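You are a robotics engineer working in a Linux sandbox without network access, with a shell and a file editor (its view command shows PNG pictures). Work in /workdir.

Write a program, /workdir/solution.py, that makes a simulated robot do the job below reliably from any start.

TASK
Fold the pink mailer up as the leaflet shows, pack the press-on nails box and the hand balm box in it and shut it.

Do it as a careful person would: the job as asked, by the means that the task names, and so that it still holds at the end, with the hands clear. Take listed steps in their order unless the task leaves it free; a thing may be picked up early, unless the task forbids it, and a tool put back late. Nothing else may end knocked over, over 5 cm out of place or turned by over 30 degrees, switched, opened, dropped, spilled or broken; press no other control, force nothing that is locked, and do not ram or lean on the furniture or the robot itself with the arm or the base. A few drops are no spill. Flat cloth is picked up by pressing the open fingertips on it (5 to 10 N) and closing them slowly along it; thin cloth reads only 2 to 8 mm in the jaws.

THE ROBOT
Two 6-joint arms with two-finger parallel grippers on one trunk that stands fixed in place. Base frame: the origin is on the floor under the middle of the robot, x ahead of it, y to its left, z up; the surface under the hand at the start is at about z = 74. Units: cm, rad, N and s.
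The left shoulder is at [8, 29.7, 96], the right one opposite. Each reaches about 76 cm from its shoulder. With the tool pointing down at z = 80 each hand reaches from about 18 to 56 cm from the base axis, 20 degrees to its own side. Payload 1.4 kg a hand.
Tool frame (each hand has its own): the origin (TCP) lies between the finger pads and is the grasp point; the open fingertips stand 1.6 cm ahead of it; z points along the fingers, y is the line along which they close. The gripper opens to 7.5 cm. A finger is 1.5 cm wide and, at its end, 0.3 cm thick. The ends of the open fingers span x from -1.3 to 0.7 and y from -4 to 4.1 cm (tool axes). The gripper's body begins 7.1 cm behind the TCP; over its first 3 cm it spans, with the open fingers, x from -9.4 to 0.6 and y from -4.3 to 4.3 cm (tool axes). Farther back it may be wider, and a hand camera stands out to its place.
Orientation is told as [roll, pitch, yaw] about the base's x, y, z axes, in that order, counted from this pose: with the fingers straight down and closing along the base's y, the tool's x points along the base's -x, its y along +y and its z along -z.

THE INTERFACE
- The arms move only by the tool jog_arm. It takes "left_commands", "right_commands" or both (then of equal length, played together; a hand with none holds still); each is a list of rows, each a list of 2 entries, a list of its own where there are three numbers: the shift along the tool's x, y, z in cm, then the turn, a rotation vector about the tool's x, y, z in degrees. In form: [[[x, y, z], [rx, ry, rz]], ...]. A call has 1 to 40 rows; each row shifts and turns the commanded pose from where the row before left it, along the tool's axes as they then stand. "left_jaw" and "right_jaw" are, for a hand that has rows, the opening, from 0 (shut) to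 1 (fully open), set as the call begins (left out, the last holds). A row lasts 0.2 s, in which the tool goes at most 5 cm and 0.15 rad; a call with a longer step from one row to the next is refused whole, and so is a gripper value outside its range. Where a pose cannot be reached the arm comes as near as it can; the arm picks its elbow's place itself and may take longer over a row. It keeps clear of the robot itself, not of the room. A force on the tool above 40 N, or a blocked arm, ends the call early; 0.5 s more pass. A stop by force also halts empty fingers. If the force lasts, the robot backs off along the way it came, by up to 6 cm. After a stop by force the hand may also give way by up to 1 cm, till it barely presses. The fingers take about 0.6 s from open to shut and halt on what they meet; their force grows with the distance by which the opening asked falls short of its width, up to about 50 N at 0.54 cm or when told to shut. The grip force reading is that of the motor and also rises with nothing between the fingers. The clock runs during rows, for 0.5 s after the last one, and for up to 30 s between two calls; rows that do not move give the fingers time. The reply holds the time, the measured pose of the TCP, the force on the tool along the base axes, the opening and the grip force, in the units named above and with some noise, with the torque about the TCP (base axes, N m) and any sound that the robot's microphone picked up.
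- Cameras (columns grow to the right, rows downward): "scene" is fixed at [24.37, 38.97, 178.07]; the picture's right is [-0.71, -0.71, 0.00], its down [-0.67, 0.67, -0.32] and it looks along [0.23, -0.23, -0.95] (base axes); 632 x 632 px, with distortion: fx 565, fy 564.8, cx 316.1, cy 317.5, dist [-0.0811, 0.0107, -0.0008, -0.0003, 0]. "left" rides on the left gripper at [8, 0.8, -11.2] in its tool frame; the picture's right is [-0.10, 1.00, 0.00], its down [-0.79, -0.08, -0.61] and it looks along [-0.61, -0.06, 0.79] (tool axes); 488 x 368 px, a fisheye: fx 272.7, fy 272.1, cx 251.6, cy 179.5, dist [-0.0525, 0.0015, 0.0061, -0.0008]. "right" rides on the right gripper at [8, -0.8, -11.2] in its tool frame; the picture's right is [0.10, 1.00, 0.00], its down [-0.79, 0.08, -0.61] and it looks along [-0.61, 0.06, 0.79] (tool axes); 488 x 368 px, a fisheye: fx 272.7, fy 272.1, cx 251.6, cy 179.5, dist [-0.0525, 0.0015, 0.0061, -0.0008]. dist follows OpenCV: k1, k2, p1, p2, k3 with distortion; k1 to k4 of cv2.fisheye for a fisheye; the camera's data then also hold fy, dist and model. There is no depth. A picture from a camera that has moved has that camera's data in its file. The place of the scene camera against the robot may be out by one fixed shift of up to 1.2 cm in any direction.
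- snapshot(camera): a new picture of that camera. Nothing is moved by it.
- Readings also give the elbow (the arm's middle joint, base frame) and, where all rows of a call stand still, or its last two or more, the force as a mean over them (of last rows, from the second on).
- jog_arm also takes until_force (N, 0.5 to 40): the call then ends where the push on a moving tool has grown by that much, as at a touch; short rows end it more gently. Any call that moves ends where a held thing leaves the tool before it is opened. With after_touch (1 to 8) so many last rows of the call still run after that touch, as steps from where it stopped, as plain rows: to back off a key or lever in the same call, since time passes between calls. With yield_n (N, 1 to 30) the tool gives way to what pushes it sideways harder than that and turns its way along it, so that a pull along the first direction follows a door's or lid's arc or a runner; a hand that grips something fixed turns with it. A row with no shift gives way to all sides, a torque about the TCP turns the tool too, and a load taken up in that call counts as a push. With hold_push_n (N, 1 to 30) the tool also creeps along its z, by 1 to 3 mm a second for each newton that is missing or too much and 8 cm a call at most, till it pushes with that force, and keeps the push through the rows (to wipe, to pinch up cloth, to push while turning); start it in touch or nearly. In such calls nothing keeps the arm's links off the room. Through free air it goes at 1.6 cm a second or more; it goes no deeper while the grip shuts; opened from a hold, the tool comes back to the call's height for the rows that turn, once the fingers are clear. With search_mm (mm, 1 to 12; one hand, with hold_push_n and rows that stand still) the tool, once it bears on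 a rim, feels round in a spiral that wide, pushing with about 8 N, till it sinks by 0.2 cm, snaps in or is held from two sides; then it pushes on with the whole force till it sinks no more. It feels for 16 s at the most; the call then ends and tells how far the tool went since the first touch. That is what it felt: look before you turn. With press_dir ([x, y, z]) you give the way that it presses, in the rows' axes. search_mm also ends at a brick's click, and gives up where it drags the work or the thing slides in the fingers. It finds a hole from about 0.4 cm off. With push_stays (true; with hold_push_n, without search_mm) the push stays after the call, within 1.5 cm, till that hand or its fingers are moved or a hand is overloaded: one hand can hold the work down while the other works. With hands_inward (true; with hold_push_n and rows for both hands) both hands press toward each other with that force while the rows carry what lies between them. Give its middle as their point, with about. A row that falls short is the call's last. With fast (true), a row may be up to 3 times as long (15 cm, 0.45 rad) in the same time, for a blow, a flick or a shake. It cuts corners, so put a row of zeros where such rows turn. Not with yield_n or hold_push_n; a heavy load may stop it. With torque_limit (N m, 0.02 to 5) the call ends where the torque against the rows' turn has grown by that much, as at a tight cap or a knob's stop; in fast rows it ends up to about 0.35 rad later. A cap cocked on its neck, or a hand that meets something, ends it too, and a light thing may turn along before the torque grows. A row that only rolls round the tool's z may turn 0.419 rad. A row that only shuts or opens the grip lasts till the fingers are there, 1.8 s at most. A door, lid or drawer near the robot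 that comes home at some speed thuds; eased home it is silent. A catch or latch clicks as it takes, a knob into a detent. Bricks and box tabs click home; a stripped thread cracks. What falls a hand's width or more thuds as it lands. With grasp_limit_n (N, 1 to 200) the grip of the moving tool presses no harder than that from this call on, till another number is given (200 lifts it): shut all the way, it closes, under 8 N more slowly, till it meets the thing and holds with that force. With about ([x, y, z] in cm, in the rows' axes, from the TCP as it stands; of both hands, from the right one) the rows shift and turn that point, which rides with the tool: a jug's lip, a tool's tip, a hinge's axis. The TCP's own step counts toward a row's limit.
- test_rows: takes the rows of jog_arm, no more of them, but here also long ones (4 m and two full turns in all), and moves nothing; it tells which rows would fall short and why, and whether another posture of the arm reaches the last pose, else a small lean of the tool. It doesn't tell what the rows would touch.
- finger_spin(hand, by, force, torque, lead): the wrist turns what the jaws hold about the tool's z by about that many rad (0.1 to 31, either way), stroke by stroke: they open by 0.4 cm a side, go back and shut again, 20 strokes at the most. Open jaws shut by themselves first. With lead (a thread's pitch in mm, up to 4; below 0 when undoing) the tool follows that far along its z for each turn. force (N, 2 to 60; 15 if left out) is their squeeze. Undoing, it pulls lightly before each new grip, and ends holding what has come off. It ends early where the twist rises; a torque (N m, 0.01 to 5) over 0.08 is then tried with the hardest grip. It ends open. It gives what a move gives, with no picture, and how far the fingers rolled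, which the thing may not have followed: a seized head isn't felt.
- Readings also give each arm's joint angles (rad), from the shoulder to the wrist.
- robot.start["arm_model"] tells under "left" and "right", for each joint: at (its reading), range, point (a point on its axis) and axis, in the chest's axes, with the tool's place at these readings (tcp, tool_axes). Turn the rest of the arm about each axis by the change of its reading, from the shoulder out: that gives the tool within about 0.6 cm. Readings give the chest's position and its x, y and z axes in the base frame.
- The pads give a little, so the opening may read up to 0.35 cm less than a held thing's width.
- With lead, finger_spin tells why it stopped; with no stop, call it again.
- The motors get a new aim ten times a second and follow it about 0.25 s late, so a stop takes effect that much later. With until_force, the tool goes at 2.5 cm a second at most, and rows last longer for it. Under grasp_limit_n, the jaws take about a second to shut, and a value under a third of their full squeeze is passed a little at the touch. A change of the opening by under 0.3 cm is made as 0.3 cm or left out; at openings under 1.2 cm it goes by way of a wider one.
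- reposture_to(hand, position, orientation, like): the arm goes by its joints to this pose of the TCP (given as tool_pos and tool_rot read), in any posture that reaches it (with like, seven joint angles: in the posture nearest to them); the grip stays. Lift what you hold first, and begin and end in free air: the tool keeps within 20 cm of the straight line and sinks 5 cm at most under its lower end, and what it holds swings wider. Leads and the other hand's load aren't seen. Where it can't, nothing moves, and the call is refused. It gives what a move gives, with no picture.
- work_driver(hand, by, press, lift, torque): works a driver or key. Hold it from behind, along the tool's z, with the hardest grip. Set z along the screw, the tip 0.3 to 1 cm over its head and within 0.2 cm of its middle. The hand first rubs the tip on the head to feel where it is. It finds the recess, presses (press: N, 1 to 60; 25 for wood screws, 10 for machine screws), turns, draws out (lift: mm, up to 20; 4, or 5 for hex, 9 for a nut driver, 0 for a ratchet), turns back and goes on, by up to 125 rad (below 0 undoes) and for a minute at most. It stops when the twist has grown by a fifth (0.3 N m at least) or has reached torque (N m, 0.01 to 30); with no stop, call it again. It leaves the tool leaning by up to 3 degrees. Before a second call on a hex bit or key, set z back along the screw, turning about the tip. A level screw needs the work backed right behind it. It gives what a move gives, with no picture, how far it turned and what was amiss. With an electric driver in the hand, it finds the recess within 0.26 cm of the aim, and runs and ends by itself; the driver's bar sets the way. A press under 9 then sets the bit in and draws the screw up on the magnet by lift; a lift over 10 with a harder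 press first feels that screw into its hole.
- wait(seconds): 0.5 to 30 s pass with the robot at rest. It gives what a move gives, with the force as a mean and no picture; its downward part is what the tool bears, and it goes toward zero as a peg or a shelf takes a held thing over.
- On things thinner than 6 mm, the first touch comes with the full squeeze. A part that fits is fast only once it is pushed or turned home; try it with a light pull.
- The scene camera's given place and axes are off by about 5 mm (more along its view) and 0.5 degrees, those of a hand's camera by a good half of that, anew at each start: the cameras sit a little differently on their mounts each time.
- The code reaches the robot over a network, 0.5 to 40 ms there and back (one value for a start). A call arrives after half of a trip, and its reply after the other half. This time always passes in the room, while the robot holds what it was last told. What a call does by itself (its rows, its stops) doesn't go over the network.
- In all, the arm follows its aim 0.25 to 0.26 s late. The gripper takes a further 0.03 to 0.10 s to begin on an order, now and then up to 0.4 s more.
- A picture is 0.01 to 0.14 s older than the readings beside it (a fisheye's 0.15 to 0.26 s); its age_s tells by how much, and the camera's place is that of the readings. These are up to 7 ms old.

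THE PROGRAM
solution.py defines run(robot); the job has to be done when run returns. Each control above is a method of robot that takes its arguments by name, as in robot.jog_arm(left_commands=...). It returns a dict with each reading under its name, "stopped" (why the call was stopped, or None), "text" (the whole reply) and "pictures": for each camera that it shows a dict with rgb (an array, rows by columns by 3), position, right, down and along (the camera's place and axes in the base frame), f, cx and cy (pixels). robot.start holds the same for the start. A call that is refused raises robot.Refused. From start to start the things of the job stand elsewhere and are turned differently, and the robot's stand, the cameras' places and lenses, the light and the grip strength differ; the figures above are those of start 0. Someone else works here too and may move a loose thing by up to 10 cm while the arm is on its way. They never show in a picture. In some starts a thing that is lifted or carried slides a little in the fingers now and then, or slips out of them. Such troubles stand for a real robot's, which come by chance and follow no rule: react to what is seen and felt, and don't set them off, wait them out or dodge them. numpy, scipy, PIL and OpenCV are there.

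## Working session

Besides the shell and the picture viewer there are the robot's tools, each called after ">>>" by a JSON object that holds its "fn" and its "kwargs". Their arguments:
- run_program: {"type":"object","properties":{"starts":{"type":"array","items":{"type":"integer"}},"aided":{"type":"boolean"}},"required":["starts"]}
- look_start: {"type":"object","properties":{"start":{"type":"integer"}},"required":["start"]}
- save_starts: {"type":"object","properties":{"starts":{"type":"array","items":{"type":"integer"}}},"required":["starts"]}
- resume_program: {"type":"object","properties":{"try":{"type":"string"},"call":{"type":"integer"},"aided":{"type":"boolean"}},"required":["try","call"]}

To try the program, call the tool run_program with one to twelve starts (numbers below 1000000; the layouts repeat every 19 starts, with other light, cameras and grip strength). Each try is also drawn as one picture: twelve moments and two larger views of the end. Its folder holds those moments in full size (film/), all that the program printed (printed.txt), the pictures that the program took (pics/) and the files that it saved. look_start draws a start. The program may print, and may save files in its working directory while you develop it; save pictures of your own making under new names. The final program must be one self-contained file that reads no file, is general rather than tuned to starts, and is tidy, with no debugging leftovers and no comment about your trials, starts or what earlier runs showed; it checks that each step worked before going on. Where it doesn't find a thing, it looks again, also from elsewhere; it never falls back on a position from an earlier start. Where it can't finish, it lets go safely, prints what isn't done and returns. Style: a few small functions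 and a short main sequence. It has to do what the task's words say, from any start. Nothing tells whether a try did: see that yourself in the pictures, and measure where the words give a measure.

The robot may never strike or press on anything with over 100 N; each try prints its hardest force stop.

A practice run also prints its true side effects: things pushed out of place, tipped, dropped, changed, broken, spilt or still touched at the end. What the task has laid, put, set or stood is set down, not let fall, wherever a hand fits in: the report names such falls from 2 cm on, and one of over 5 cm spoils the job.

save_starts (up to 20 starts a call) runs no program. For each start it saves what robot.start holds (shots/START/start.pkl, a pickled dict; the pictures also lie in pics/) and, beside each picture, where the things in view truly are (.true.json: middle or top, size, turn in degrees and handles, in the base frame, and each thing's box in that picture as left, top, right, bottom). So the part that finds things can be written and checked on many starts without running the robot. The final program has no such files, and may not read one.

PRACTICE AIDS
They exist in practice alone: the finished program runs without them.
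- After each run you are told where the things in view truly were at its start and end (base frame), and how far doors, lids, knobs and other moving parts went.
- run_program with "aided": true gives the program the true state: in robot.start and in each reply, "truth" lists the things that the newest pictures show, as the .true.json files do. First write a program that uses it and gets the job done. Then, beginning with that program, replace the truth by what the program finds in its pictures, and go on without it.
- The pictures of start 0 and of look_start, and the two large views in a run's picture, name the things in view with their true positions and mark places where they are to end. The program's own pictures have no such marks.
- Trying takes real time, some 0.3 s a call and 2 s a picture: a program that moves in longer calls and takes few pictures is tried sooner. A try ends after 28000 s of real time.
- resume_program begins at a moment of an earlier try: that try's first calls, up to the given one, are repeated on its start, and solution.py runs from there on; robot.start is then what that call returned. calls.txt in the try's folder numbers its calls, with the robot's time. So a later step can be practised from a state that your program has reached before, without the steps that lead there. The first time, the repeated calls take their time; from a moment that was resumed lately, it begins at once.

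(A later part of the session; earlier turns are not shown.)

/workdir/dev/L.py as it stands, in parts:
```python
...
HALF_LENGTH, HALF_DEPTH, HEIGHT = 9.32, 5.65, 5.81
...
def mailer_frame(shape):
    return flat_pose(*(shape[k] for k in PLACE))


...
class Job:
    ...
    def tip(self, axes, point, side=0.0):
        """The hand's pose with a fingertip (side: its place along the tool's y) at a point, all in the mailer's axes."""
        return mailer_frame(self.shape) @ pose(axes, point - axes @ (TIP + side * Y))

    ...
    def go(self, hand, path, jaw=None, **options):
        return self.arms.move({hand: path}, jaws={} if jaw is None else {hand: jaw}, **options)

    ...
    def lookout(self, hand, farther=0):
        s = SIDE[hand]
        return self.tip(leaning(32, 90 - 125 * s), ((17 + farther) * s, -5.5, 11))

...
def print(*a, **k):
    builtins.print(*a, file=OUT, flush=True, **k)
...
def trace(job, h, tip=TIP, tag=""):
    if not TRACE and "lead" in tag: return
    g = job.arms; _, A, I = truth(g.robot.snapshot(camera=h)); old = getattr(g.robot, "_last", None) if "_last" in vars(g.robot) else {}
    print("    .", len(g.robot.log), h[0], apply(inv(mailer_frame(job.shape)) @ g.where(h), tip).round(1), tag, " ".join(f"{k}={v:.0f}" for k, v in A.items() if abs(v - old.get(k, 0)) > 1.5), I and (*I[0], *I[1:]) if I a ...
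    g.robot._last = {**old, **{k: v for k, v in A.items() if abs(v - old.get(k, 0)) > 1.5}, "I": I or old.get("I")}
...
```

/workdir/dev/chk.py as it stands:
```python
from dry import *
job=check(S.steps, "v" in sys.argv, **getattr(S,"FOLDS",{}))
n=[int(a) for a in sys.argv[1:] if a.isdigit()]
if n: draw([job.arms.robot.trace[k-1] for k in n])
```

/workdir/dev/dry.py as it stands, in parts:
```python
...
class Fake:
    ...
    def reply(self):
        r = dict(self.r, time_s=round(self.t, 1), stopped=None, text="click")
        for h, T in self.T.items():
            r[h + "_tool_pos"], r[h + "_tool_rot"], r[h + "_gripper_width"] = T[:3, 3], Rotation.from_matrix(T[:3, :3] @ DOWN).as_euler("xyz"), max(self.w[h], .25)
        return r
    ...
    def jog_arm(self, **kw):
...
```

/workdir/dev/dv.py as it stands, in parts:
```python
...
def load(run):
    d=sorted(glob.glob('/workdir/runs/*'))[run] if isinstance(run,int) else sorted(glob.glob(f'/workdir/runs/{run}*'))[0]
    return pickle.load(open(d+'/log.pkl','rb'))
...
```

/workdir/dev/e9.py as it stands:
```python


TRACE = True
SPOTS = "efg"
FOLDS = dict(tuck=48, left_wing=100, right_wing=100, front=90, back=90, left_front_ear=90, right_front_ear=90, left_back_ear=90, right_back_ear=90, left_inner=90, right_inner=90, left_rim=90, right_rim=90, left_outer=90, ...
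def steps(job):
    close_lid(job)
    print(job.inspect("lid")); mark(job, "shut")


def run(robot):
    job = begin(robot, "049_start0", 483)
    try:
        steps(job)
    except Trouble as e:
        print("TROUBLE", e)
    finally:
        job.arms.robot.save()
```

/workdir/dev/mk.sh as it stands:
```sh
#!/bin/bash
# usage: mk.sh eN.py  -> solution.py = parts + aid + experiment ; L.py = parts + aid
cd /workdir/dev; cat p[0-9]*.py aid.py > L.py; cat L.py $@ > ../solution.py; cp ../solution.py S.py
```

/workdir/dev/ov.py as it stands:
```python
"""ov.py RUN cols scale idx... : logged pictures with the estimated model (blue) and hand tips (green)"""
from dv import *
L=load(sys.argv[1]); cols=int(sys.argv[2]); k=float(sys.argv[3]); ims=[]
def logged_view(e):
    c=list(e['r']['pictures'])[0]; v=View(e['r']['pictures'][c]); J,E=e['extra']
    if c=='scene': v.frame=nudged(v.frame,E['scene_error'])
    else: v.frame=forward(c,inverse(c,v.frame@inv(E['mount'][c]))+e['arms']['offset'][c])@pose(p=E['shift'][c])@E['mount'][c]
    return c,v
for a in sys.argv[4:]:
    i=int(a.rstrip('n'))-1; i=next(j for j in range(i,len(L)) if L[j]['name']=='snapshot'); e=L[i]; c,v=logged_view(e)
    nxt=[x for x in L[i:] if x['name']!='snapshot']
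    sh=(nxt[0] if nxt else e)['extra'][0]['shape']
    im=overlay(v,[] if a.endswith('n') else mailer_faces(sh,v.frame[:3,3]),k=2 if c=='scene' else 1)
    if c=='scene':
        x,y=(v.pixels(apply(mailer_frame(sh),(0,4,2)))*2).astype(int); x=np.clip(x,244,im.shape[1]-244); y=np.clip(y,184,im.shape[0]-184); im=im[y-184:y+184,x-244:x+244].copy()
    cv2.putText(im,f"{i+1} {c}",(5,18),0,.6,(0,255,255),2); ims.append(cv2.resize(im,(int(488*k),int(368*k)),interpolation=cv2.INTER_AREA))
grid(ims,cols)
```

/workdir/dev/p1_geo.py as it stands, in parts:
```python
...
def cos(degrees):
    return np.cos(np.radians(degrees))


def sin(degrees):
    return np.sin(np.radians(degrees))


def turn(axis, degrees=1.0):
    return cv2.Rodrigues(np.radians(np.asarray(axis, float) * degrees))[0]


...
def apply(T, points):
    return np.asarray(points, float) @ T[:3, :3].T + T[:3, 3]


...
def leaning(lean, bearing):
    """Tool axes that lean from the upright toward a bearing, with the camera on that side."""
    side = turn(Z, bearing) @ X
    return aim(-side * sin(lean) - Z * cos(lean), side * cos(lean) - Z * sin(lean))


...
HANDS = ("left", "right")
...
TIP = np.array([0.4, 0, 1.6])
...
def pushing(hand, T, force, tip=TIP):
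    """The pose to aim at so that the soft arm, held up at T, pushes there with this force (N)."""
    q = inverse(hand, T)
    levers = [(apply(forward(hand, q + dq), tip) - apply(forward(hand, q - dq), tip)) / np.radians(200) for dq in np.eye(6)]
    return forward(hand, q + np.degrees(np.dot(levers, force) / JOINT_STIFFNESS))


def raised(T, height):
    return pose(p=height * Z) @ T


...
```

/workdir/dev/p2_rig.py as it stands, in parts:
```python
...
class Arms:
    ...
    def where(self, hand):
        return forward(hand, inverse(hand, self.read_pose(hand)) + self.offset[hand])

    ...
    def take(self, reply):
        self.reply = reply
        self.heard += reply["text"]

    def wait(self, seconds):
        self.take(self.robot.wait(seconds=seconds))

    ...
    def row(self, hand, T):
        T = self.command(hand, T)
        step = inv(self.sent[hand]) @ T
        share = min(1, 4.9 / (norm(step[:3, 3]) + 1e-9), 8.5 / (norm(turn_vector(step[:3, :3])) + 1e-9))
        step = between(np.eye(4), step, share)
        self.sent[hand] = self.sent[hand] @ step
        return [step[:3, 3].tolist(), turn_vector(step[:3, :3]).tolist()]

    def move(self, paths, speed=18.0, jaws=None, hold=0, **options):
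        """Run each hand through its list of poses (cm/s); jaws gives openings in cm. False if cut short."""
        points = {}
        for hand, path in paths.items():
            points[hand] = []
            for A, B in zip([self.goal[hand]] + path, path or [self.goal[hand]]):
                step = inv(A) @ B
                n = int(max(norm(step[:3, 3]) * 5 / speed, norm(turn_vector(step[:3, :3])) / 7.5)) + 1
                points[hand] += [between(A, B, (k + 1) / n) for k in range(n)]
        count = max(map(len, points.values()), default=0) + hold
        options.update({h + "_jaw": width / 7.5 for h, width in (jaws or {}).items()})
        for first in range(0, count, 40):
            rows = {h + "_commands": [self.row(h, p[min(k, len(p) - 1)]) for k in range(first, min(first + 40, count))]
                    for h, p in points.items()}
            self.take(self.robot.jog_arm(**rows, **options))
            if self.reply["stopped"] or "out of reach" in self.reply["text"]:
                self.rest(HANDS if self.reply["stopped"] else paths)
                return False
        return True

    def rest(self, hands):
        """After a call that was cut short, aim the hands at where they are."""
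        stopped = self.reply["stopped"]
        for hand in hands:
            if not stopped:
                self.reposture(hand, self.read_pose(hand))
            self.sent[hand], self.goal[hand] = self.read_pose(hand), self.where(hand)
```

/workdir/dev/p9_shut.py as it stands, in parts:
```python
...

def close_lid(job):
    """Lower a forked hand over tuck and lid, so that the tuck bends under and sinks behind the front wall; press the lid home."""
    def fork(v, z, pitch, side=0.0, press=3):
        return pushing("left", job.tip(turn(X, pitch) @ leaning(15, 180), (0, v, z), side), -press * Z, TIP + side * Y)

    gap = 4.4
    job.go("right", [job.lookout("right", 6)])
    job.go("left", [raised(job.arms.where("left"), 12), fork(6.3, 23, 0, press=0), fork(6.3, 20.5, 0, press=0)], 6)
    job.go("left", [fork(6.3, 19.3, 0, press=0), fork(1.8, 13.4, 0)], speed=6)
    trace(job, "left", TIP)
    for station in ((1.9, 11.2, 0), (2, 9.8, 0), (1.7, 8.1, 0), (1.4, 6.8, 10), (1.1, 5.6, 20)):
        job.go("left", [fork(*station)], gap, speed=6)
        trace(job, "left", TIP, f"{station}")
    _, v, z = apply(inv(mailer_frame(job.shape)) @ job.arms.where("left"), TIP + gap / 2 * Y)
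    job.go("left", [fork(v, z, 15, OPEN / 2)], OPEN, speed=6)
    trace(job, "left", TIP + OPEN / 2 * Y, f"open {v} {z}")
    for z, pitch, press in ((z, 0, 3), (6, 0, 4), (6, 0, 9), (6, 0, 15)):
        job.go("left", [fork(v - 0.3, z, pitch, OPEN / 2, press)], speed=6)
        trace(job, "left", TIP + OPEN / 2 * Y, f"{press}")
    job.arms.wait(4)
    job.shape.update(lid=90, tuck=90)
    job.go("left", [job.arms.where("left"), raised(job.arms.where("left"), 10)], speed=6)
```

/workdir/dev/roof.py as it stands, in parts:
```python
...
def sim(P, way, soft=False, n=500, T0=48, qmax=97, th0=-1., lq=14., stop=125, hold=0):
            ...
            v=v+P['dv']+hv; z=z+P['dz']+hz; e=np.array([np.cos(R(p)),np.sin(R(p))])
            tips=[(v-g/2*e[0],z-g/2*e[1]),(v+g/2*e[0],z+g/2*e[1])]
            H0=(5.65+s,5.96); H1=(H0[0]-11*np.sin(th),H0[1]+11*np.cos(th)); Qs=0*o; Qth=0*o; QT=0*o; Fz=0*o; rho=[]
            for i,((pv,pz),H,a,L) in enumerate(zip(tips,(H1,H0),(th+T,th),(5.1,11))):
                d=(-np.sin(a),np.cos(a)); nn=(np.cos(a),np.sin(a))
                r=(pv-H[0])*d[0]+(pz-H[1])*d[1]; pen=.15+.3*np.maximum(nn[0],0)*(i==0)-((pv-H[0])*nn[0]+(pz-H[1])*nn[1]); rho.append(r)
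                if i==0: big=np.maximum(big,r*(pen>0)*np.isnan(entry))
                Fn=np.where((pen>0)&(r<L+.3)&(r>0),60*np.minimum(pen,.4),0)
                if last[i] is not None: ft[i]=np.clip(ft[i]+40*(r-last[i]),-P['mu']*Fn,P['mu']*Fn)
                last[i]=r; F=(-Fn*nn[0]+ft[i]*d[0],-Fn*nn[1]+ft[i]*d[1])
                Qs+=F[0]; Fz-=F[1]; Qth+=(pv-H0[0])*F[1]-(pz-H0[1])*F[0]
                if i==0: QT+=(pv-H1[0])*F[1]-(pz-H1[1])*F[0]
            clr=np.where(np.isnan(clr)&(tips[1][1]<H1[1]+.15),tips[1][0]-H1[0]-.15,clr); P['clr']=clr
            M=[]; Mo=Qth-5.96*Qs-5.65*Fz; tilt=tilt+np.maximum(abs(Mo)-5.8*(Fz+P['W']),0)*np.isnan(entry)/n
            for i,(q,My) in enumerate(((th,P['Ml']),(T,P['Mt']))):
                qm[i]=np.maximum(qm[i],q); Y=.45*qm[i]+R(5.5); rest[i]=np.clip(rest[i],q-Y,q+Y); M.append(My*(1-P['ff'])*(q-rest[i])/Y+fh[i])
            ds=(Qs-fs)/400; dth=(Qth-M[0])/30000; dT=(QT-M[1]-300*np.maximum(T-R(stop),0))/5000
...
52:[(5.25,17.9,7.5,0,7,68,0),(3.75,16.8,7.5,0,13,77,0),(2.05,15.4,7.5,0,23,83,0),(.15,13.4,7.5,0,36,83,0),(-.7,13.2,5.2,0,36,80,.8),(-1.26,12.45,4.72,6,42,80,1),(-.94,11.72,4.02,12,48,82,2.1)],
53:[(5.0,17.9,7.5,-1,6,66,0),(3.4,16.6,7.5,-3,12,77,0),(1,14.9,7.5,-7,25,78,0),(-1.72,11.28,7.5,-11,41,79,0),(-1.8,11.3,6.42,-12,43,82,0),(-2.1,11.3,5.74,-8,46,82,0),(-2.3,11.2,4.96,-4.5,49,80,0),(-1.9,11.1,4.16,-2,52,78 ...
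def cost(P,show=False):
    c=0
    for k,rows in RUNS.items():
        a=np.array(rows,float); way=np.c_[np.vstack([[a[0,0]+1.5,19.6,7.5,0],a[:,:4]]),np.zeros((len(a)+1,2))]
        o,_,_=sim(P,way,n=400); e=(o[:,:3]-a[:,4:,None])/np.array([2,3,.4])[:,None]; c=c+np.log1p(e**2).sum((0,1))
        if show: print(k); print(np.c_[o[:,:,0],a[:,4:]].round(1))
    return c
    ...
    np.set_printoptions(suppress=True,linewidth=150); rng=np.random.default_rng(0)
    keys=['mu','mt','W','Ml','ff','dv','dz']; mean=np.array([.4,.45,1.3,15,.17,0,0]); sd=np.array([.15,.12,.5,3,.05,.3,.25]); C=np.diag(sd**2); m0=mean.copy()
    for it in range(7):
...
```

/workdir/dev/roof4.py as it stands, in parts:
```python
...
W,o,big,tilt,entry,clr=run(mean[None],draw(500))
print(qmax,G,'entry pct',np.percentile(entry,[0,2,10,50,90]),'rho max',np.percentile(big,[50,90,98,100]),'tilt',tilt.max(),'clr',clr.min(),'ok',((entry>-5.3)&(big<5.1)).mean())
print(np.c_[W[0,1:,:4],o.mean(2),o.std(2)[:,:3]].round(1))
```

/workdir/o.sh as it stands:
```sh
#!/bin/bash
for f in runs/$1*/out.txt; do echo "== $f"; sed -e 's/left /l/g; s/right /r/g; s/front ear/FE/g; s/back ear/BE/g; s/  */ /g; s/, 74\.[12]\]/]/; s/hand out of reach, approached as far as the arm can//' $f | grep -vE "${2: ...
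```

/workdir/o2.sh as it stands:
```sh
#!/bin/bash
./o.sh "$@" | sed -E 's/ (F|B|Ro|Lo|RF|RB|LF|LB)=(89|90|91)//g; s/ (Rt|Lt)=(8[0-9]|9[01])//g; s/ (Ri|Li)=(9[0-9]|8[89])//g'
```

```bash
cd /workdir && ./o2.sh 055
```

```text
== runs/055_start0/out.txt
 . 487 l [-0. 1.1 13.8] T=102 lid=24 Lw=100 Rw=100 (34.8, 15.3, 74.1, -91.0, 0)
!! call 488 stopped in row 2 (lhand): the held thing lthe tool; the commanded pose is now the measured one []
 . 489 l [-0.1 0.3 12.2] (1.9, 11.2, 0) T=116 lid=29 (35.0, 15.3, 74.1, -91.0, 0)
 . 491 l [-0.2 0.8 9.6] (2, 9.8, 0) T=102 lid=59 (37.9, 15.2, 74.2, -91.0, 0)
 . 493 l [-0.2 1. 9.2] (1.7, 8.1, 0) T=97 lid=63 (38.2, 15.2, 74.1, -92.0, 0)
 . 495 l [-0.1 0.9 8.8] (1.4, 6.8, 10) T=100 
 . 497 l [0. 0.7 5.8] (1.1, 5.6, 20) T=93 lid=86 (39.0, 15.2, 74.1, -91.0, 0)
 . 499 l [-0.1 2.7 6.5] open 2.7837920504396716 6.540813577132689 (38.9, 15.2, 74.1, -91.0, 0)
 . 501 l [-0.3 2.6 6.3] 3 T=91 lid=88 
 . 503 l [-0.3 2.6 5.8] 4 T=88 lid=92 
 . 505 l [-0.2 2.5 5.7] 9 
 . 507 l [-0.3 2.3 5.7] 15 
0.7634146341463415
@@ 514 t=572.4 shut | est 38.1 15.0 -90.8 lid=6 | true ([38.9, 15.2], -91.0, 0) lid=92 Lw=100 Rw=100 T=88
```

```bash
cd /workdir/dev; python3 ov.py 055_start0 3 0.9 487n 489n 491n 495n 512n 513n; cd ..; python3 - <<'EOF'
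import pickle
L=pickle.load(open('runs/055_start0/log.pkl','rb'))
for i in (485,487,489): print(i+1, L[i]['r']['text'][:700].replace('\n',' | '),'\n')
EOF
```

```text
486 time_s: 550.0 | left_tool_pos: [36.05, 14.84, 89.47] | left_tool_rot: [0.024, -0.274, -1.684] | left_ft_force: [0.4, 1.1, 2.6] | left_wrist_torque: [0.0, 0.15, -0.06] | left_gripper_width: 6.0 | left_finger_force: 0.2 | left_joint angles: [0.464, 0.239, 0.0, 1.88, 0.902, 1.323, -1.201] | left_elbow: [13.4, 26.3, 121.72] | right_tool_pos: [28.6, -7.61, 87.37] | right_tool_rot: [-0.007, -0.599, 0.976] | right_ft_force: [2.4, 3.5, 0.0] | right_wrist_torque: [0.06, -0.06, -0.06] | right_gripper_width: 7.48 | right_finger_force: 0.1 | right_joint angles: [0.744, -0.066, 0.0, 2.402, 0.22, 1.447, -0.194] | right_elbow: [6.21, -29.79, 122.3] | left joints allow a turn about the tool's z of: [0.698, -3.491] | chest position: [0.01, 0.0 

488 time_s: 551.8 | left_tool_pos: [35.36, 14.92, 87.87] | left_tool_rot: [-0.012, -0.279, -1.669] | left_ft_force: [0.7, -0.2, 1.7] | left_wrist_torque: [0.02, 0.12, -0.03] | left_gripper_width: 4.36 | left_finger_force: 6.1 | left_joint angles: [0.463, 0.262, 0.0, 1.916, 0.873, 1.307, -1.196] | left_elbow: [13.9, 26.08, 121.51] | right_tool_pos: [28.6, -7.58, 87.36] | right_tool_rot: [-0.007, -0.599, 0.976] | right_ft_force: [0.1, 0.3, -0.9] | right_wrist_torque: [0.0, -0.01, 0.0] | right_gripper_width: 7.48 | right_finger_force: 0.1 | right_joint angles: [0.744, -0.066, 0.0, 2.402, 0.22, 1.449, -0.192] | right_elbow: [6.21, -29.79, 122.3] | left joints allow a turn about the tool's z of: [0.698, -3.491] | chest position: [0.01, 

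490 time_s: 553.5 | left_tool_pos: [35.87, 15.05, 85.28] | left_tool_rot: [0.002, -0.263, -1.676] | left_ft_force: [1.2, -0.2, 4.9] | left_wrist_torque: [0.04, 0.06, 0.1] | left_gripper_width: 4.42 | left_finger_force: 3.4 | left_joint angles: [0.463, 0.311, 0.0, 1.963, 0.771, 1.325, -1.203] | left_elbow: [15.0, 25.52, 121.11] | right_tool_pos: [28.6, -7.58, 87.36] | right_tool_rot: [-0.007, -0.599, 0.976] | right_ft_force: [-0.6, -0.1, -0.2] | right_wrist_torque: [-0.03, 0.0, 0.0] | right_gripper_width: 7.48 | right_finger_force: 0.0 | right_joint angles: [0.744, -0.066, 0.0, 2.402, 0.22, 1.449, -0.192] | right_elbow: [6.21, -29.79, 122.3] | left joints allow a turn about the tool's z of: [0.698, -3.491] | chest position: [0.0, 0 
```

View /workdir/v/a.png

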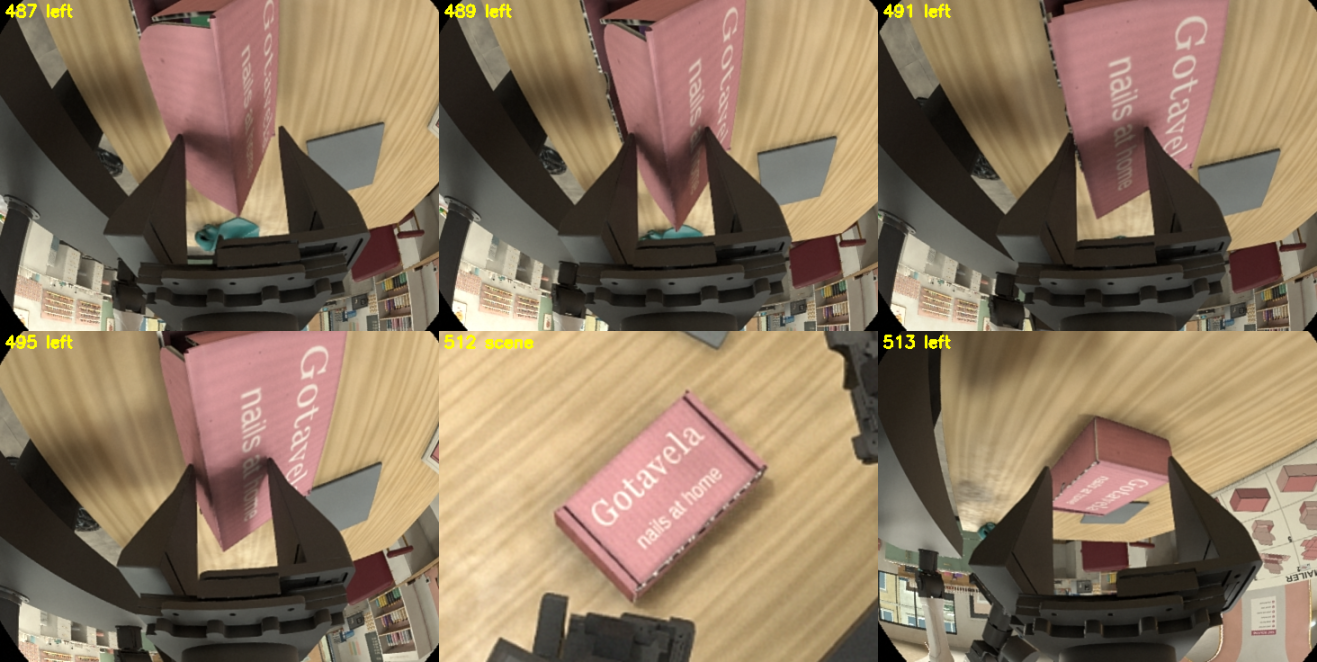

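```bash
cd /workdir/dev && python3 - <<'EOF'
s=open('roof.py').read()
s=s.replace("-P['mu']*Fn,P['mu']*Fn)","-P['mu2' if i else 'mu']*Fn,P['mu2' if i else 'mu']*Fn)")
s=s.replace("(-1.9,11.1,4.16,-2,52,78,.9)]}","(-1.9,11.1,4.16,-2,52,78,.9),(-2.7,9.5,4.16,8,63,74,.9),(-3.3,8,4.16,18,73,70,1)],\n55:[(4.8,17.4,6,0,7,72,0),(1.1,13.8,6,0,24,102,0),(1.1,13.6,4.4,0,np.nan,0,0),(.3,12.2,4.4,0,29,116,.2),(.8,9.6,4.4,0,59,102,3.1),(1,9.2,4.4,0,63,97,3.4)]}")
s=s.replace("c=c+np.log1p(e**2).sum((0,1))","c=c+np.nansum(np.log1p(e**2).sum(1),0)")
s=s.replace("keys=['mu','mt','W','Ml','ff','dv','dz']; mean=np.array([.4,.45,1.3,15,.17,0,0]); sd=np.array([.15,.12,.5,3,.05,.3,.25])","keys=['mu','mu2','mt','W','Ml','ff','dv','dz']; mean=np.array([.8,.9,.4,1.3,15,.17,0,0]); sd=np.array([.3,.3,.12,.5,3,.05,.3,.25])")
open('roof.py','w').write(s)
EOF
time python3 roof.py; which gcc cc g++ clang tcc
```

```text
68.7 {'mu': 0.52, 'mu2': 0.81, 'mt': 0.34, 'W': 1.17, 'Ml': 13.22, 'ff': 0.16, 'dv': -0.08, 'dz': 0.0} [0.13 0.28 0.12 0.51 2.75 0.05 0.25 0.2 ]
61.9 {'mu': 0.51, 'mu2': 0.8, 'mt': 0.29, 'W': 0.99, 'Ml': 12.45, 'ff': 0.16, 'dv': -0.22, 'dz': -0.01} [0.09 0.29 0.09 0.56 2.11 0.04 0.19 0.1 ]
54.2 {'mu': 0.54, 'mu2': 0.74, 'mt': 0.25, 'W': 1.1, 'Ml': 12.01, 'ff': 0.17, 'dv': -0.22, 'dz': -0.03} [0.06 0.22 0.07 0.51 1.69 0.04 0.14 0.08]
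50.8 {'mu': 0.56, 'mu2': 0.88, 'mt': 0.21, 'W': 0.95, 'Ml': 10.88, 'ff': 0.18, 'dv': -0.18, 'dz': -0.03} [0.04 0.11 0.05 0.52 1.29 0.03 0.11 0.09]
48.0 {'mu': 0.57, 'mu2': 0.85, 'mt': 0.2, 'W': 1.02, 'Ml': 10.99, 'ff': 0.19, 'dv': -0.13, 'dz': -0.04} [0.03 0.1  0.04 0.5  1.31 0.02 0.07 0.05]
47.3 {'mu': 0.56, 'mu2': 0.82, 'mt': 0.19, 'W': 1.09, 'Ml': 11.34, 'ff': 0.19, 'dv': -0.12, 'dz': -0.04} [0.03 0.06 0.03 0.36 0.97 0.02 0.04 0.03]
46.3 {'mu': 0.57, 'mu2': 0.83, 'mt': 0.19, 'W': 1.17, 'Ml': 11.21, 'ff': 0.19, 'dv': -0.12, 'dz': -0.04} [0.02 0.04 0.02 0.22 0.75 0.02 0.03 0.02]
50
[[  5.4  68.3  -0.    3.5  11.7   6.   66.    0. ]
 [ 11.7  77.9  -0.    3.5  10.3  12.   78.    0. ]
 [ 21.6  77.3  -0.1   3.5   9.1  21.   78.    0. ]
 [ 35.2  77.5  -0.1   4.1   7.7  35.   78.    0. ]
 [ 46.   77.5  -0.1   4.6   6.7  45.   78.    0. ]
 [ 52.1  77.7   0.5   4.6   6.2  48.   84.    0. ]
 [ 53.1 101.5   1.    3.1   6.3  52.  104.    0.9]
 [ 61.9  95.8   1.    2.4   6.2  61.   96.    1. ]]
51
[[  5.3  68.8  -0.    3.2  11.6   6.   66.    0. ]
 [ 12.2  76.9  -0.    3.2  10.2  12.   78.    0. ]
 [ 22.6  77.5  -0.    3.2   8.9  23.   78.    0. ]
 [ 35.9  77.3  -0.    3.6   7.5  35.   78.    0. ]
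 [ 46.2  77.3   0.    3.8   6.6  45.   78.    0. ]
 [ 53.6  77.2   0.2   3.9   5.9  51.   81.    0. ]
 [ 57.8  77.9   0.7   3.4   6.4  55.   84.    0.3]
 [ 60.7  88.5   1.4   2.2   7.   58.  101.    0.9]]
52
[[ 5.4 71.  -0.   3.3 11.5  7.  68.   0. ]
 [12.6 78.  -0.   3.4 10.2 13.  77.   0. ]
 [22.4 82.4  0.   3.4  8.7 23.  83.   0. ]
 [35.6 83.6  0.   3.4  7.1 36.  83.   0. ]
 [36.8 83.4  0.5  3.4  8.4 36.  80.   0.8]
 [42.7 83.2  0.9  3.4  8.7 42.  80.   1. ]
 [47.8 85.2  1.9  3.2  9.  48.  82.   2.1]]
53
[[ 5.6 70.7 -0.   3.6 11.5  6.  66.   0. ]
 [13.1 77.1 -0.   3.6  9.8 12.  77.   0. ]
 [24.7 76.7 -0.1  3.8  8.  25.  78.   0. ]
 [42.7 79.1 -0.1  4.2  5.9 41.  79.   0. ]
 [44.6 79.4 -0.   3.5  6.4 43.  82.   0. ]
 [46.6 79.6 -0.   3.3  7.  46.  82.   0. ]
 [49.5 80.   0.1  2.9  7.6 49.  80.   0. ]
 [52.4 80.4  0.8  2.4  8.1 52.  78.   0.9]
 [63.  79.4  0.8  2.3  8.1 63.  74.   0.9]
 [72.6 75.   0.8  2.4  8.3 73.  70.   1. ]]
55
[[  4.5  79.7   0.    3.1  11.2   7.   72.    0. ]
 [ 24.9 101.8   0.1   3.8   7.8  24.  102.    0. ]
 [ 26.2 102.3   1.    3.8   8.4   nan   0.    0. ]
 [ 37.1 102.5   1.3   3.5   7.7  29.  116.    0.2]
 [ 59.1 102.3   3.1   2.2   6.9  59.  102.    3.1]
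 [ 63.1  97.3   3.6   1.9   6.9  63.   97.    3.4]]
real	0m24.832s
user	0m24.905s
sys	0m0.020s
which: no gcc in (/usr/local/sbin:/usr/local/bin:/usr/sbin:/usr/bin:/sbin:/bin)
which: no cc in (/usr/local/sbin:/usr/local/bin:/usr/sbin:/usr/bin:/sbin:/bin)
which: no g++ in (/usr/local/sbin:/usr/local/bin:/usr/sbin:/usr/bin:/sbin:/bin)
which: no clang in (/usr/local/sbin:/usr/local/bin:/usr/sbin:/usr/bin:/sbin:/bin)
which: no tcc in (/usr/local/sbin:/usr/local/bin:/usr/sbin:/usr/bin:/sbin:/bin)
```

```bash
cd /workdir/dev && cat > roof5.py <<'EOF'
from roof import *
import sys
np.set_printoptions(suppress=True,linewidth=150,precision=2)
qmax=float(sys.argv[1]); T0=.63*qmax-13+(qmax>100)*4; G=np.array(eval(sys.argv[2]),float); NW=len(G)
rng=np.random.default_rng(1)
def draw(K):
    U=lambda a,b: a+(b-a)*(rng.permutation(K)+.5)/K
    k=U(.85,1.15); mu=U(.45,.8)
    return dict(mu=mu,mu2=mu*U(1,1.6),mt=U(.2,.4),W=U(.9,1.5),Ml=k*U(11,16),Mt=14*k,ff=U(.13,.2),dv=U(-.5,.5),dz=U(-.35,.35),kv=U(.9,1.8))
def run(X,P):
    K=len(P['mu']); Pk={k:np.tile(v,len(X)) for k,v in P.items()}
    W=np.zeros((len(X),NW,6)); W[:,:,[0,1,3]]=X.reshape(len(X),-1,3); W[:,0,1]=19.3; W[:,0,3]=0; W[:,:,2]=G; W[:,:,3]=np.clip(W[:,:,3],-20,30); W[:,1:,5]=3
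    W[:,1,3]=np.maximum(W[:,1,3],-10)
    rows=[W[:,0]+[0,1.5,0,0,0,0],W[:,0]]; n=[150]
    for k in range(1,NW):
        if G[k]!=G[k-1]:
            a=W[:,k-1].copy(); a[:,2]=G[k]; rows.append(a); n.append(100)
        rows.append(W[:,k]); n.append(450)
    o,(big,tilt),entry=sim(Pk,np.repeat(np.stack(rows,1),K,0).transpose(1,2,0),soft=True,n=n,T0=T0,qmax=qmax,stop=118)
    return np.stack(rows,1),o,big.reshape(-1,K),tilt.reshape(-1,K),np.nan_to_num(entry,nan=-7).reshape(-1,K),np.nan_to_num(Pk['clr']).reshape(-1,K)
mean=np.array([(3.2+G[0]/2,19.3,0),(-1.2+G[1]/2,13,-10),(1.2,11.4,-18),(0.6,10.6,-15),(-.3,9.3,0),(-1.2,7.6,15),(-1.8,5.8,30)]).ravel(); sd=np.tile([.6,.4,4],NW)
for it in range(18):
    X=mean+sd*rng.standard_normal((80,len(mean))); W,o,big,tilt,entry,clr=run(X,draw(24))
    c=(np.log1p(np.exp(4*(-4.7-entry)))/2+4*np.maximum(big-4.4,0)**2+tilt/4+4*np.maximum(1-clr,0)**2+.02*abs(o[-1,2].reshape(-1,24))).mean(1)+(np.diff(X.reshape(len(X),-1,3)[:,1:]/[2,2,15],axis=1)**2).sum((1,2))*.004
    b=np.argsort(c)[:16]; Xb=X[b]; sd=.75*sd+.25*np.sqrt(((Xb-mean)**2).mean(0)); mean=Xb.mean(0)
P=draw(500); W,o,big,tilt,entry,clr=run(mean[None],P)
ok=((entry>-5.3)&(big<5.1))[0]
print(qmax,G,'entry pct',np.percentile(entry,[0,2,10,50,90]),'rho max',np.percentile(big,[50,90,98,100]),'tilt',tilt.max(),'clr',clr.min(),'ok',ok.mean())
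print(np.c_[W[0,1:,:4],o.mean(2),o.std(2)[:,:3]].round(1))
if (~ok).any(): print({k:v[~ok].mean().round(2) for k,v in P.items()})
EOF
(timeout 570 python3 roof5.py 97 "[6,6,5.2,4.4,4.4,4.4,4.4]" > r1.txt &  timeout 570 python3 roof5.py 97 "[6,6,4.8,3.8,3.8,3.8,3.8]" > r2.txt; wait); cat r1.txt r2.txt
```

```text
97.0 [6.  6.  5.2 4.4 4.4 4.4 4.4] entry pct [-4.04 -3.87 -3.72 -3.51 -3.43] rho max [3.99 4.26 4.39 4.5 ] tilt 0.0 clr 2.0147285517414297 ok 1.0
[[  6.5  19.3   6.    0.   -0.5  48.7  -0.    3.3  13.5   0.4   0.6   0. ]
 [  2.2  12.7   6.  -10.   21.  106.3   0.    3.3   7.    1.4   2.2   0. ]
 [  2.2  12.7   5.2 -10.   23.5 111.5   0.1   3.3   7.    1.7   2.5   0. ]
 [  1.6  10.3   5.2 -20.   29.8 117.    0.1   3.7   5.4   3.    2.5   0.1]
 [  1.6  10.3   4.4 -20.   29.2 124.3   0.1   3.6   5.6   3.1   1.5   0.1]
 [  0.5   9.9   4.4 -11.1  37.  124.2   0.1   3.7   5.6   3.1   1.5   0.1]
 [ -0.2   8.7   4.4  -2.8  46.5 124.    0.1   3.6   5.6   3.    1.5   0.1]
 [ -0.9   7.6   4.4  11.1  59.5 123.8   0.1   3.6   5.7   2.9   1.5   0.1]
 [ -1.7   6.5   4.4  21.8  70.  123.6   0.1   3.6   5.7   2.8   1.4   0.1]]
97.0 [6.  6.  4.8 3.8 3.8 3.8 3.8] entry pct [-7.   -3.65 -3.5  -3.37 -3.3 ] rho max [4.11 4.33 4.42 4.53] tilt 0.0 clr 1.9905583557490387 ok 0.986
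[[  6.4  19.3   6.    0.   -0.5  48.8  -0.    3.3  13.5   0.4   0.6   0. ]
 [  2.2  12.1   6.  -10.   21.7 112.6   0.    3.6   6.5   1.3   2.3   0. ]
 [  2.2  12.1   4.8 -10.   24.  118.    0.1   3.7   6.6   1.5   1.4   0.1]
 [  1.4  10.9   4.8 -17.6  27.6 117.8   0.2   3.7   5.9   2.7   1.4   0.1]
 [  1.4  10.9   3.8 -17.6  27.  126.2   0.1   3.6   6.1   2.7   0.9   0.1]
 [  0.5  10.1   3.8 -10.5  33.7 126.2   0.1   3.6   6.1   2.8   0.9   0.1]
 [ -0.4   9.    3.8  -0.3  44.5 126.    0.1   3.6   6.1   2.7   0.9   0.1]
 [ -1.    7.7   3.8  11.5  56.7 125.8   0.1   3.6   6.1   2.6   0.9   0.1]
 [ -1.4   6.4   3.8  21.7  67.6 125.5   0.1   3.5   6.2   2.3   0.9   0.1]]
{'mu': np.float64(0.58), 'mu2': np.float64(0.78), 'mt': np.float64(0.34), 'W': np.float64(1.21), 'Ml': np.float64(16.53), 'Mt': np.float64(14.8), 'ff': np.float64(0.17), 'dv': np.float64(0.26), 'dz': np.float64(0.26), 'kv': np.float64(1.37)}
```

```bash
cd /workdir; python3 - <<'EOF'
import pickle
for run in ('055','054'):
  L=pickle.load(open(f'runs/{run}_start0/log.pkl','rb'))
  for i in range(483,494):
    r=L[i]['r']
    if 'right_ft_force' in r: print(run,i+1, r['right_ft_force'], r['right_tool_pos'], r['stopped'])
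EOF
```

```text
055 484 [3.6, 3.3, 0.3] [28.59, -7.59, 87.37] None
055 485 [1.7, 3.1, -0.3] [28.61, -7.61, 87.37] None
055 486 [2.4, 3.5, 0.0] [28.6, -7.61, 87.37] None
055 488 [0.1, 0.3, -0.9] [28.6, -7.58, 87.36] stopped in row 2 (left hand): the held thing left the tool; the commanded pose is now the measured one
055 490 [-0.6, -0.1, -0.2] [28.6, -7.58, 87.36] None
055 492 [-0.1, 0.6, -0.1] [28.6, -7.58, 87.36] None
055 494 [-0.4, 1.0, -0.1] [28.6, -7.58, 87.36] None
054 484 [1.3, 1.5, -0.6] [28.59, -7.59, 87.32] None
054 485 [2.3, 2.9, 0.1] [28.6, -7.61, 87.31] None
054 486 [1.8, 3.3, 0.4] [28.6, -7.61, 87.31] None
054 488 [1.8, 3.7, -1.0] [28.6, -7.61, 87.31] None
054 490 [1.9, 3.0, 0.1] [28.6, -7.61, 87.31] None
054 492 [1.6, 3.1, -0.2] [28.6, -7.61, 87.31] None
054 494 [1.7, 2.4, 0.1] [28.59, -7.61, 87.31] None
```

```bash
cd /workdir/dev; python3 - <<'EOF'
s=open('p2_rig.py').read()
a=s.index('        for first in range(0, count, 40):'); b=s.index('    def rest(')
s=s[:a]+'''        done = 0
        while done < count:
            rows = {h + "_commands": [self.row(h, p[min(k, len(p) - 1)]) for k in range(done, min(done + 40, count))]
                    for h, p in points.items()}
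            self.take(self.robot.jog_arm(**rows, **options))
            stopped = self.reply["stopped"] or ""
            let_go = re.search(r"row (\\d+).*held thing", stopped)
            done += int(let_go[1]) if let_go else 40
            if let_go:
                points, count = {hand: points.get(hand, [self.goal[hand]]) for hand in HANDS}, max(count, done + 1)
                self.rest(HANDS)
            elif stopped or "out of reach" in self.reply["text"]:
                self.rest(HANDS if stopped else points)
                return False
        return True

'''+s[b:]
open('p2_rig.py','w').write(s)
s=open('p1_geo.py').read()
open('p1_geo.py','w').write("import re\n\n"+s)
s=open('p9_shut.py').read()
i=s.index('def close_lid')
s=s[:i]+'''def close_lid(job):
    """Lower a forked hand over tuck and lid until the tuck is bent under, swing both down and press the lid home."""
    def fork(v, z, pitch, press=3, side=0.0):
        return pushing("left", job.tip(turn(X, pitch) @ leaning(15, 180), (0, v, z), side), -press * Z, TIP + side * Y)

    job.go("right", [job.lookout("right", 6)])
    job.go("left", [raised(job.arms.where("left"), 12), fork(6.5, 23, 0, 0), fork(6.5, 20.5, 0, 0)], 6)
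    job.go("left", [fork(6.5, 19.3, 0, 0), fork(2.2, 12.7, -10)], speed=6)
    trace(job, "left", TIP)
    job.go("left", [fork(1.6, 10.3, -20)], 5.2, speed=6)
    trace(job, "left", TIP)
    for station in ((0.5, 9.9, -11), (-0.2, 8.7, -2), (-0.9, 7.6, 11), (-1.9, 6.05, 25)):
        job.go("left", [fork(*station)], 4.4, speed=6)
        trace(job, "left", TIP, f"{station}")
    radius = norm(apply(inv(mailer_frame(job.shape)) @ job.arms.where("left"), TIP + 2.2 * Y) - (0, HALF_DEPTH, 6))
    for lid, pitch, gap, press in ((76, 15, 5.2, 3), (80, 5, 6.2, 3), (91, -4, 6.2, 4), (91, -4, 6.2, 9)):
        job.go("left", [fork(HALF_DEPTH - radius * sin(lid), 6.1 + radius * cos(lid), pitch, press, gap / 2)], gap, speed=6)
        trace(job, "left", TIP + gap / 2 * Y, f"{lid} {radius}")
    job.arms.wait(3.5)
    job.shape.update(lid=90, tuck=90)
    job.go("left", [job.arms.where("left"), raised(job.arms.where("left"), 10)], speed=6)
'''
open('p9_shut.py','w').write(s)
EOF
./mk.sh e9.py && python3 chk.py
```

```text
#25 steps:1>close_lid:9(1) L>tuck:fing=0.8g2 L>tuck:body=2.4g2
#27 steps:1>close_lid:12(1) L>lid:fing=4.7g0 L>tuck:fing=2.5g1 L>tuck:body=2.4g1 L>lid:body=-0.2g0
#36 steps:1>close_lid:16(1) L>right wing:fing=0.7g1 L>tuck:body=0.3g1
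time 26
```

>>> {"fn": "resume_program", "kwargs": {"try": "049_start0", "call": 483, "aided": true}}

```text
start 0: the program ran to its end; ended at 575 s after 32 calls; force stops 0; side effects: none; picture: runs/056_start0/film.png
truly, at the start (base frame, cm): pink mailer middle [34.7, 26.0, 74.1], turned -59.0 degrees; press-on nails box middle [57.0, -14.2, 75.6], turned 16.0 degrees; pink mailer inside top [35.0, 26.2, 74.3], turned -59.0 degrees; hand balm box middle [54.5, -5.2, 75.6], turned 16.0 degrees; guest towel middle [28.6, -39.0, 76.1], its own corners [[24.2, -34.2, 74.3], [30.2, -40.5, 74.6], [36.5, -49.0, 74.6], [33.8, -28.4, 74.5]], 35% lying open; pink mailer front wall middle [27.3, 21.7, 74.1], turned to 0.0 degrees (shut 90.0, open 0.0); pink mailer back wall middle [42.1, 30.4, 74.1], turned to -0.0 degrees (shut 90.0, open 0.0); pink mailer right outer wall middle [40.9, 15.5, 74.1], turned to -0.0 degrees (shut 90.0, open 0.0); pink mailer right front ear middle [33.3, 11.8, 74.1], turned to -0.0 degrees (shut 90.0, open 0.0); pink mailer right back ear middle [47.8, 20.4, 74.1], turned to 0.0 degrees (shut 90.0, open 0.0); pink mailer left outer wall middle [28.4, 36.6, 74.1], turned to -0.0 degrees (shut 90.0, open 0.0); pink mailer right wall top middle [42.6, 12.7, 74.1], turned to 0.0 degrees (shut 90.0, open 0.0); pink mailer left front ear middle [21.6, 31.6, 74.1], turned to -0.0 degrees (shut 90.0, open 0.0); pink mailer left back ear middle [36.1, 40.2, 74.1], turned to 0.0 degrees (shut 90.0, open 0.0); pink mailer left wall top middle [26.8, 39.3, 74.1], turned to 0.0 degrees (shut 90.0, open 0.0); pink mailer right inner wall middle [44.2, 10.0, 74.1], turned to 0.0 degrees (shut 90.0, open 0.0)
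truly, at the end (base frame, cm): pink mailer middle [36.1, 15.3, 74.1], turned -91.0 degrees; pink mailer left wall top middle [36.2, 24.3, 80.0], turned to 82.1 degrees (shut 90.0, open 0.0); pink mailer right wall top middle [35.9, 6.3, 80.0], turned to 81.7 degrees (shut 90.0, open 0.0); pink mailer left outer wall middle [36.2, 24.7, 77.1], turned to 89.6 degrees (shut 90.0, open 0.0); pink mailer left inner wall middle [36.2, 24.0, 77.2], turned to 97.1 degrees (shut 90.0, open 0.0); pink mailer right outer wall middle [35.9, 6.0, 77.1], turned to 89.6 degrees (shut 90.0, open 0.0); pink mailer left lid wing middle [36.3, 23.2, 77.6], turned to 99.9 degrees (shut 90.0, open 0.0); pink mailer right inner wall middle [35.9, 6.7, 77.2], turned to 97.5 degrees (shut 90.0, open 0.0); pink mailer front wall middle [30.4, 15.4, 77.0], turned to 89.4 degrees (shut 90.0, open 0.0); pink mailer tuck flap middle [30.7, 15.4, 76.9], turned to 88.1 degrees (shut 90.0, open 0.0); pink mailer lid middle [36.1, 15.3, 79.7], turned to 91.5 degrees (shut 90.0, open 0.0); pink mailer back wall middle [41.7, 15.2, 77.1], turned to 90.9 degrees (shut 90.0, open 0.0); order board middle [55.8, -9.8, 74.4], turned 16.0 degrees; guest towel middle [28.6, -39.0, 76.1], its own corners [[24.2, -34.2, 74.3], [30.2, -40.5, 74.6], [36.5, -49.0, 74.6], [33.8, -28.4, 74.5]], 35% lying open; staff t-shirt middle [35.6, 73.8, 79.0], its own corners (two of the hem, then the upper outer ends) [[39.9, 83.8, 74.6], [38.1, 80.5, 74.5], [31.6, 83.5, 77.5], [33.1, 83.5, 74.8]], the middle of its top edge [33.4, 68.0, 82.2], 12% lying open; wash tub middle [35.0, 73.5, 78.0], turned 0.0 degrees
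truly, parts that move: pink mailer front wall turns from 90 (shut) to 0 (open) degrees: 0 at the start, 0 to 89.7 on the way, 89.4 at the end; pink mailer back wall turns from 90 (shut) to 0 (open) degrees: -0 at the start, -0 to 91.3 on the way, 90.9 at the end; pink mailer right outer wall turns from 90 (shut) to 0 (open) degrees: -0 at the start, -0 to 89.6 on the way, 89.6 at the end; pink mailer right front ear turns from 90 (shut) to 0 (open) degrees: -0 at the start, -0 to -0 on the way, -0 at the end; pink mailer right back ear turns from 90 (shut) to 0 (open) degrees: 0 at the start, 0 to 0 on the way, 0 at the end; pink mailer left outer wall turns from 90 (shut) to 0 (open) degrees: -0 at the start, -0 to 89.6 on the way, 89.6 at the end; pink mailer right wall top turns from 90 (shut) to 0 (open) degrees: 0 at the start, 0 to 81.7 on the way, 81.7 at the end; pink mailer left front ear turns from 90 (shut) to 0 (open) degrees: -0 at the start, -0 to 89.5 on the way, 89.5 at the end
```

```bash
cd /workdir && ./o2.sh 056
```

```text
== runs/056_start0/out.txt
 . 487 l [ 0. 1. 13.1] T=103 lid=26 Lw=100 Rw=100 (34.8, 15.3, 74.1, -91.0, 0)
!! call 488 stopped in row 3 (lhand): the held thing lthe tool; the commanded pose is now the measured one []
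!! call 489 stopped in row 1 (lhand): the held thing lthe tool; the commanded pose is now the measured one []
 . 491 l [-0.2 0.9 11.7] T=116 lid=29 (35.0, 15.3, 74.1, -91.0, 0)
!! call 492 stopped in row 2 (lhand): the held thing lthe tool; the commanded pose is now the measured one []
 . 494 l [-0.1 -0.2 11.5] (0.5, 9.9, -11) lid=39 (35.0, 15.3, 74.2, -91.0, 0)
 . 496 l [-0.2 -1.6 9.5] (-0.2, 8.7, -2) lid=58 
 . 498 l [-0.1 -1.4 7.5] (-0.9, 7.6, 11) T=111 lid=75 (36.0, 15.3, 74.1, -91.0, 0)
 . 500 l [-0.1 -2. 6.1] (-1.9, 6.05, 25) T=95 lid=85 (36.2, 15.3, 74.1, -91.0, 0)
 . 502 l [-0.4 -0.6 6.6] 76 5.7063071223081 (36.1, 15.3, 74.1, -91.0, 0)
 . 504 l [-0.4 -0.3 6.6] 80 5.7063071223081 
 . 506 l [-0.4 -0.3 5.8] 91 5.7063071223081 T=88 lid=92 
 . 508 l [-0.4 -0.4 5.8] 91 5.7063071223081 
0.9508196721311475
@@ 515 t=574.2 shut | est 35.4 15.1 -90.8 lid=81 | true ([36.1, 15.3], -91.0, 0) lid=92 Lw=100 Rw=100 T=88
```

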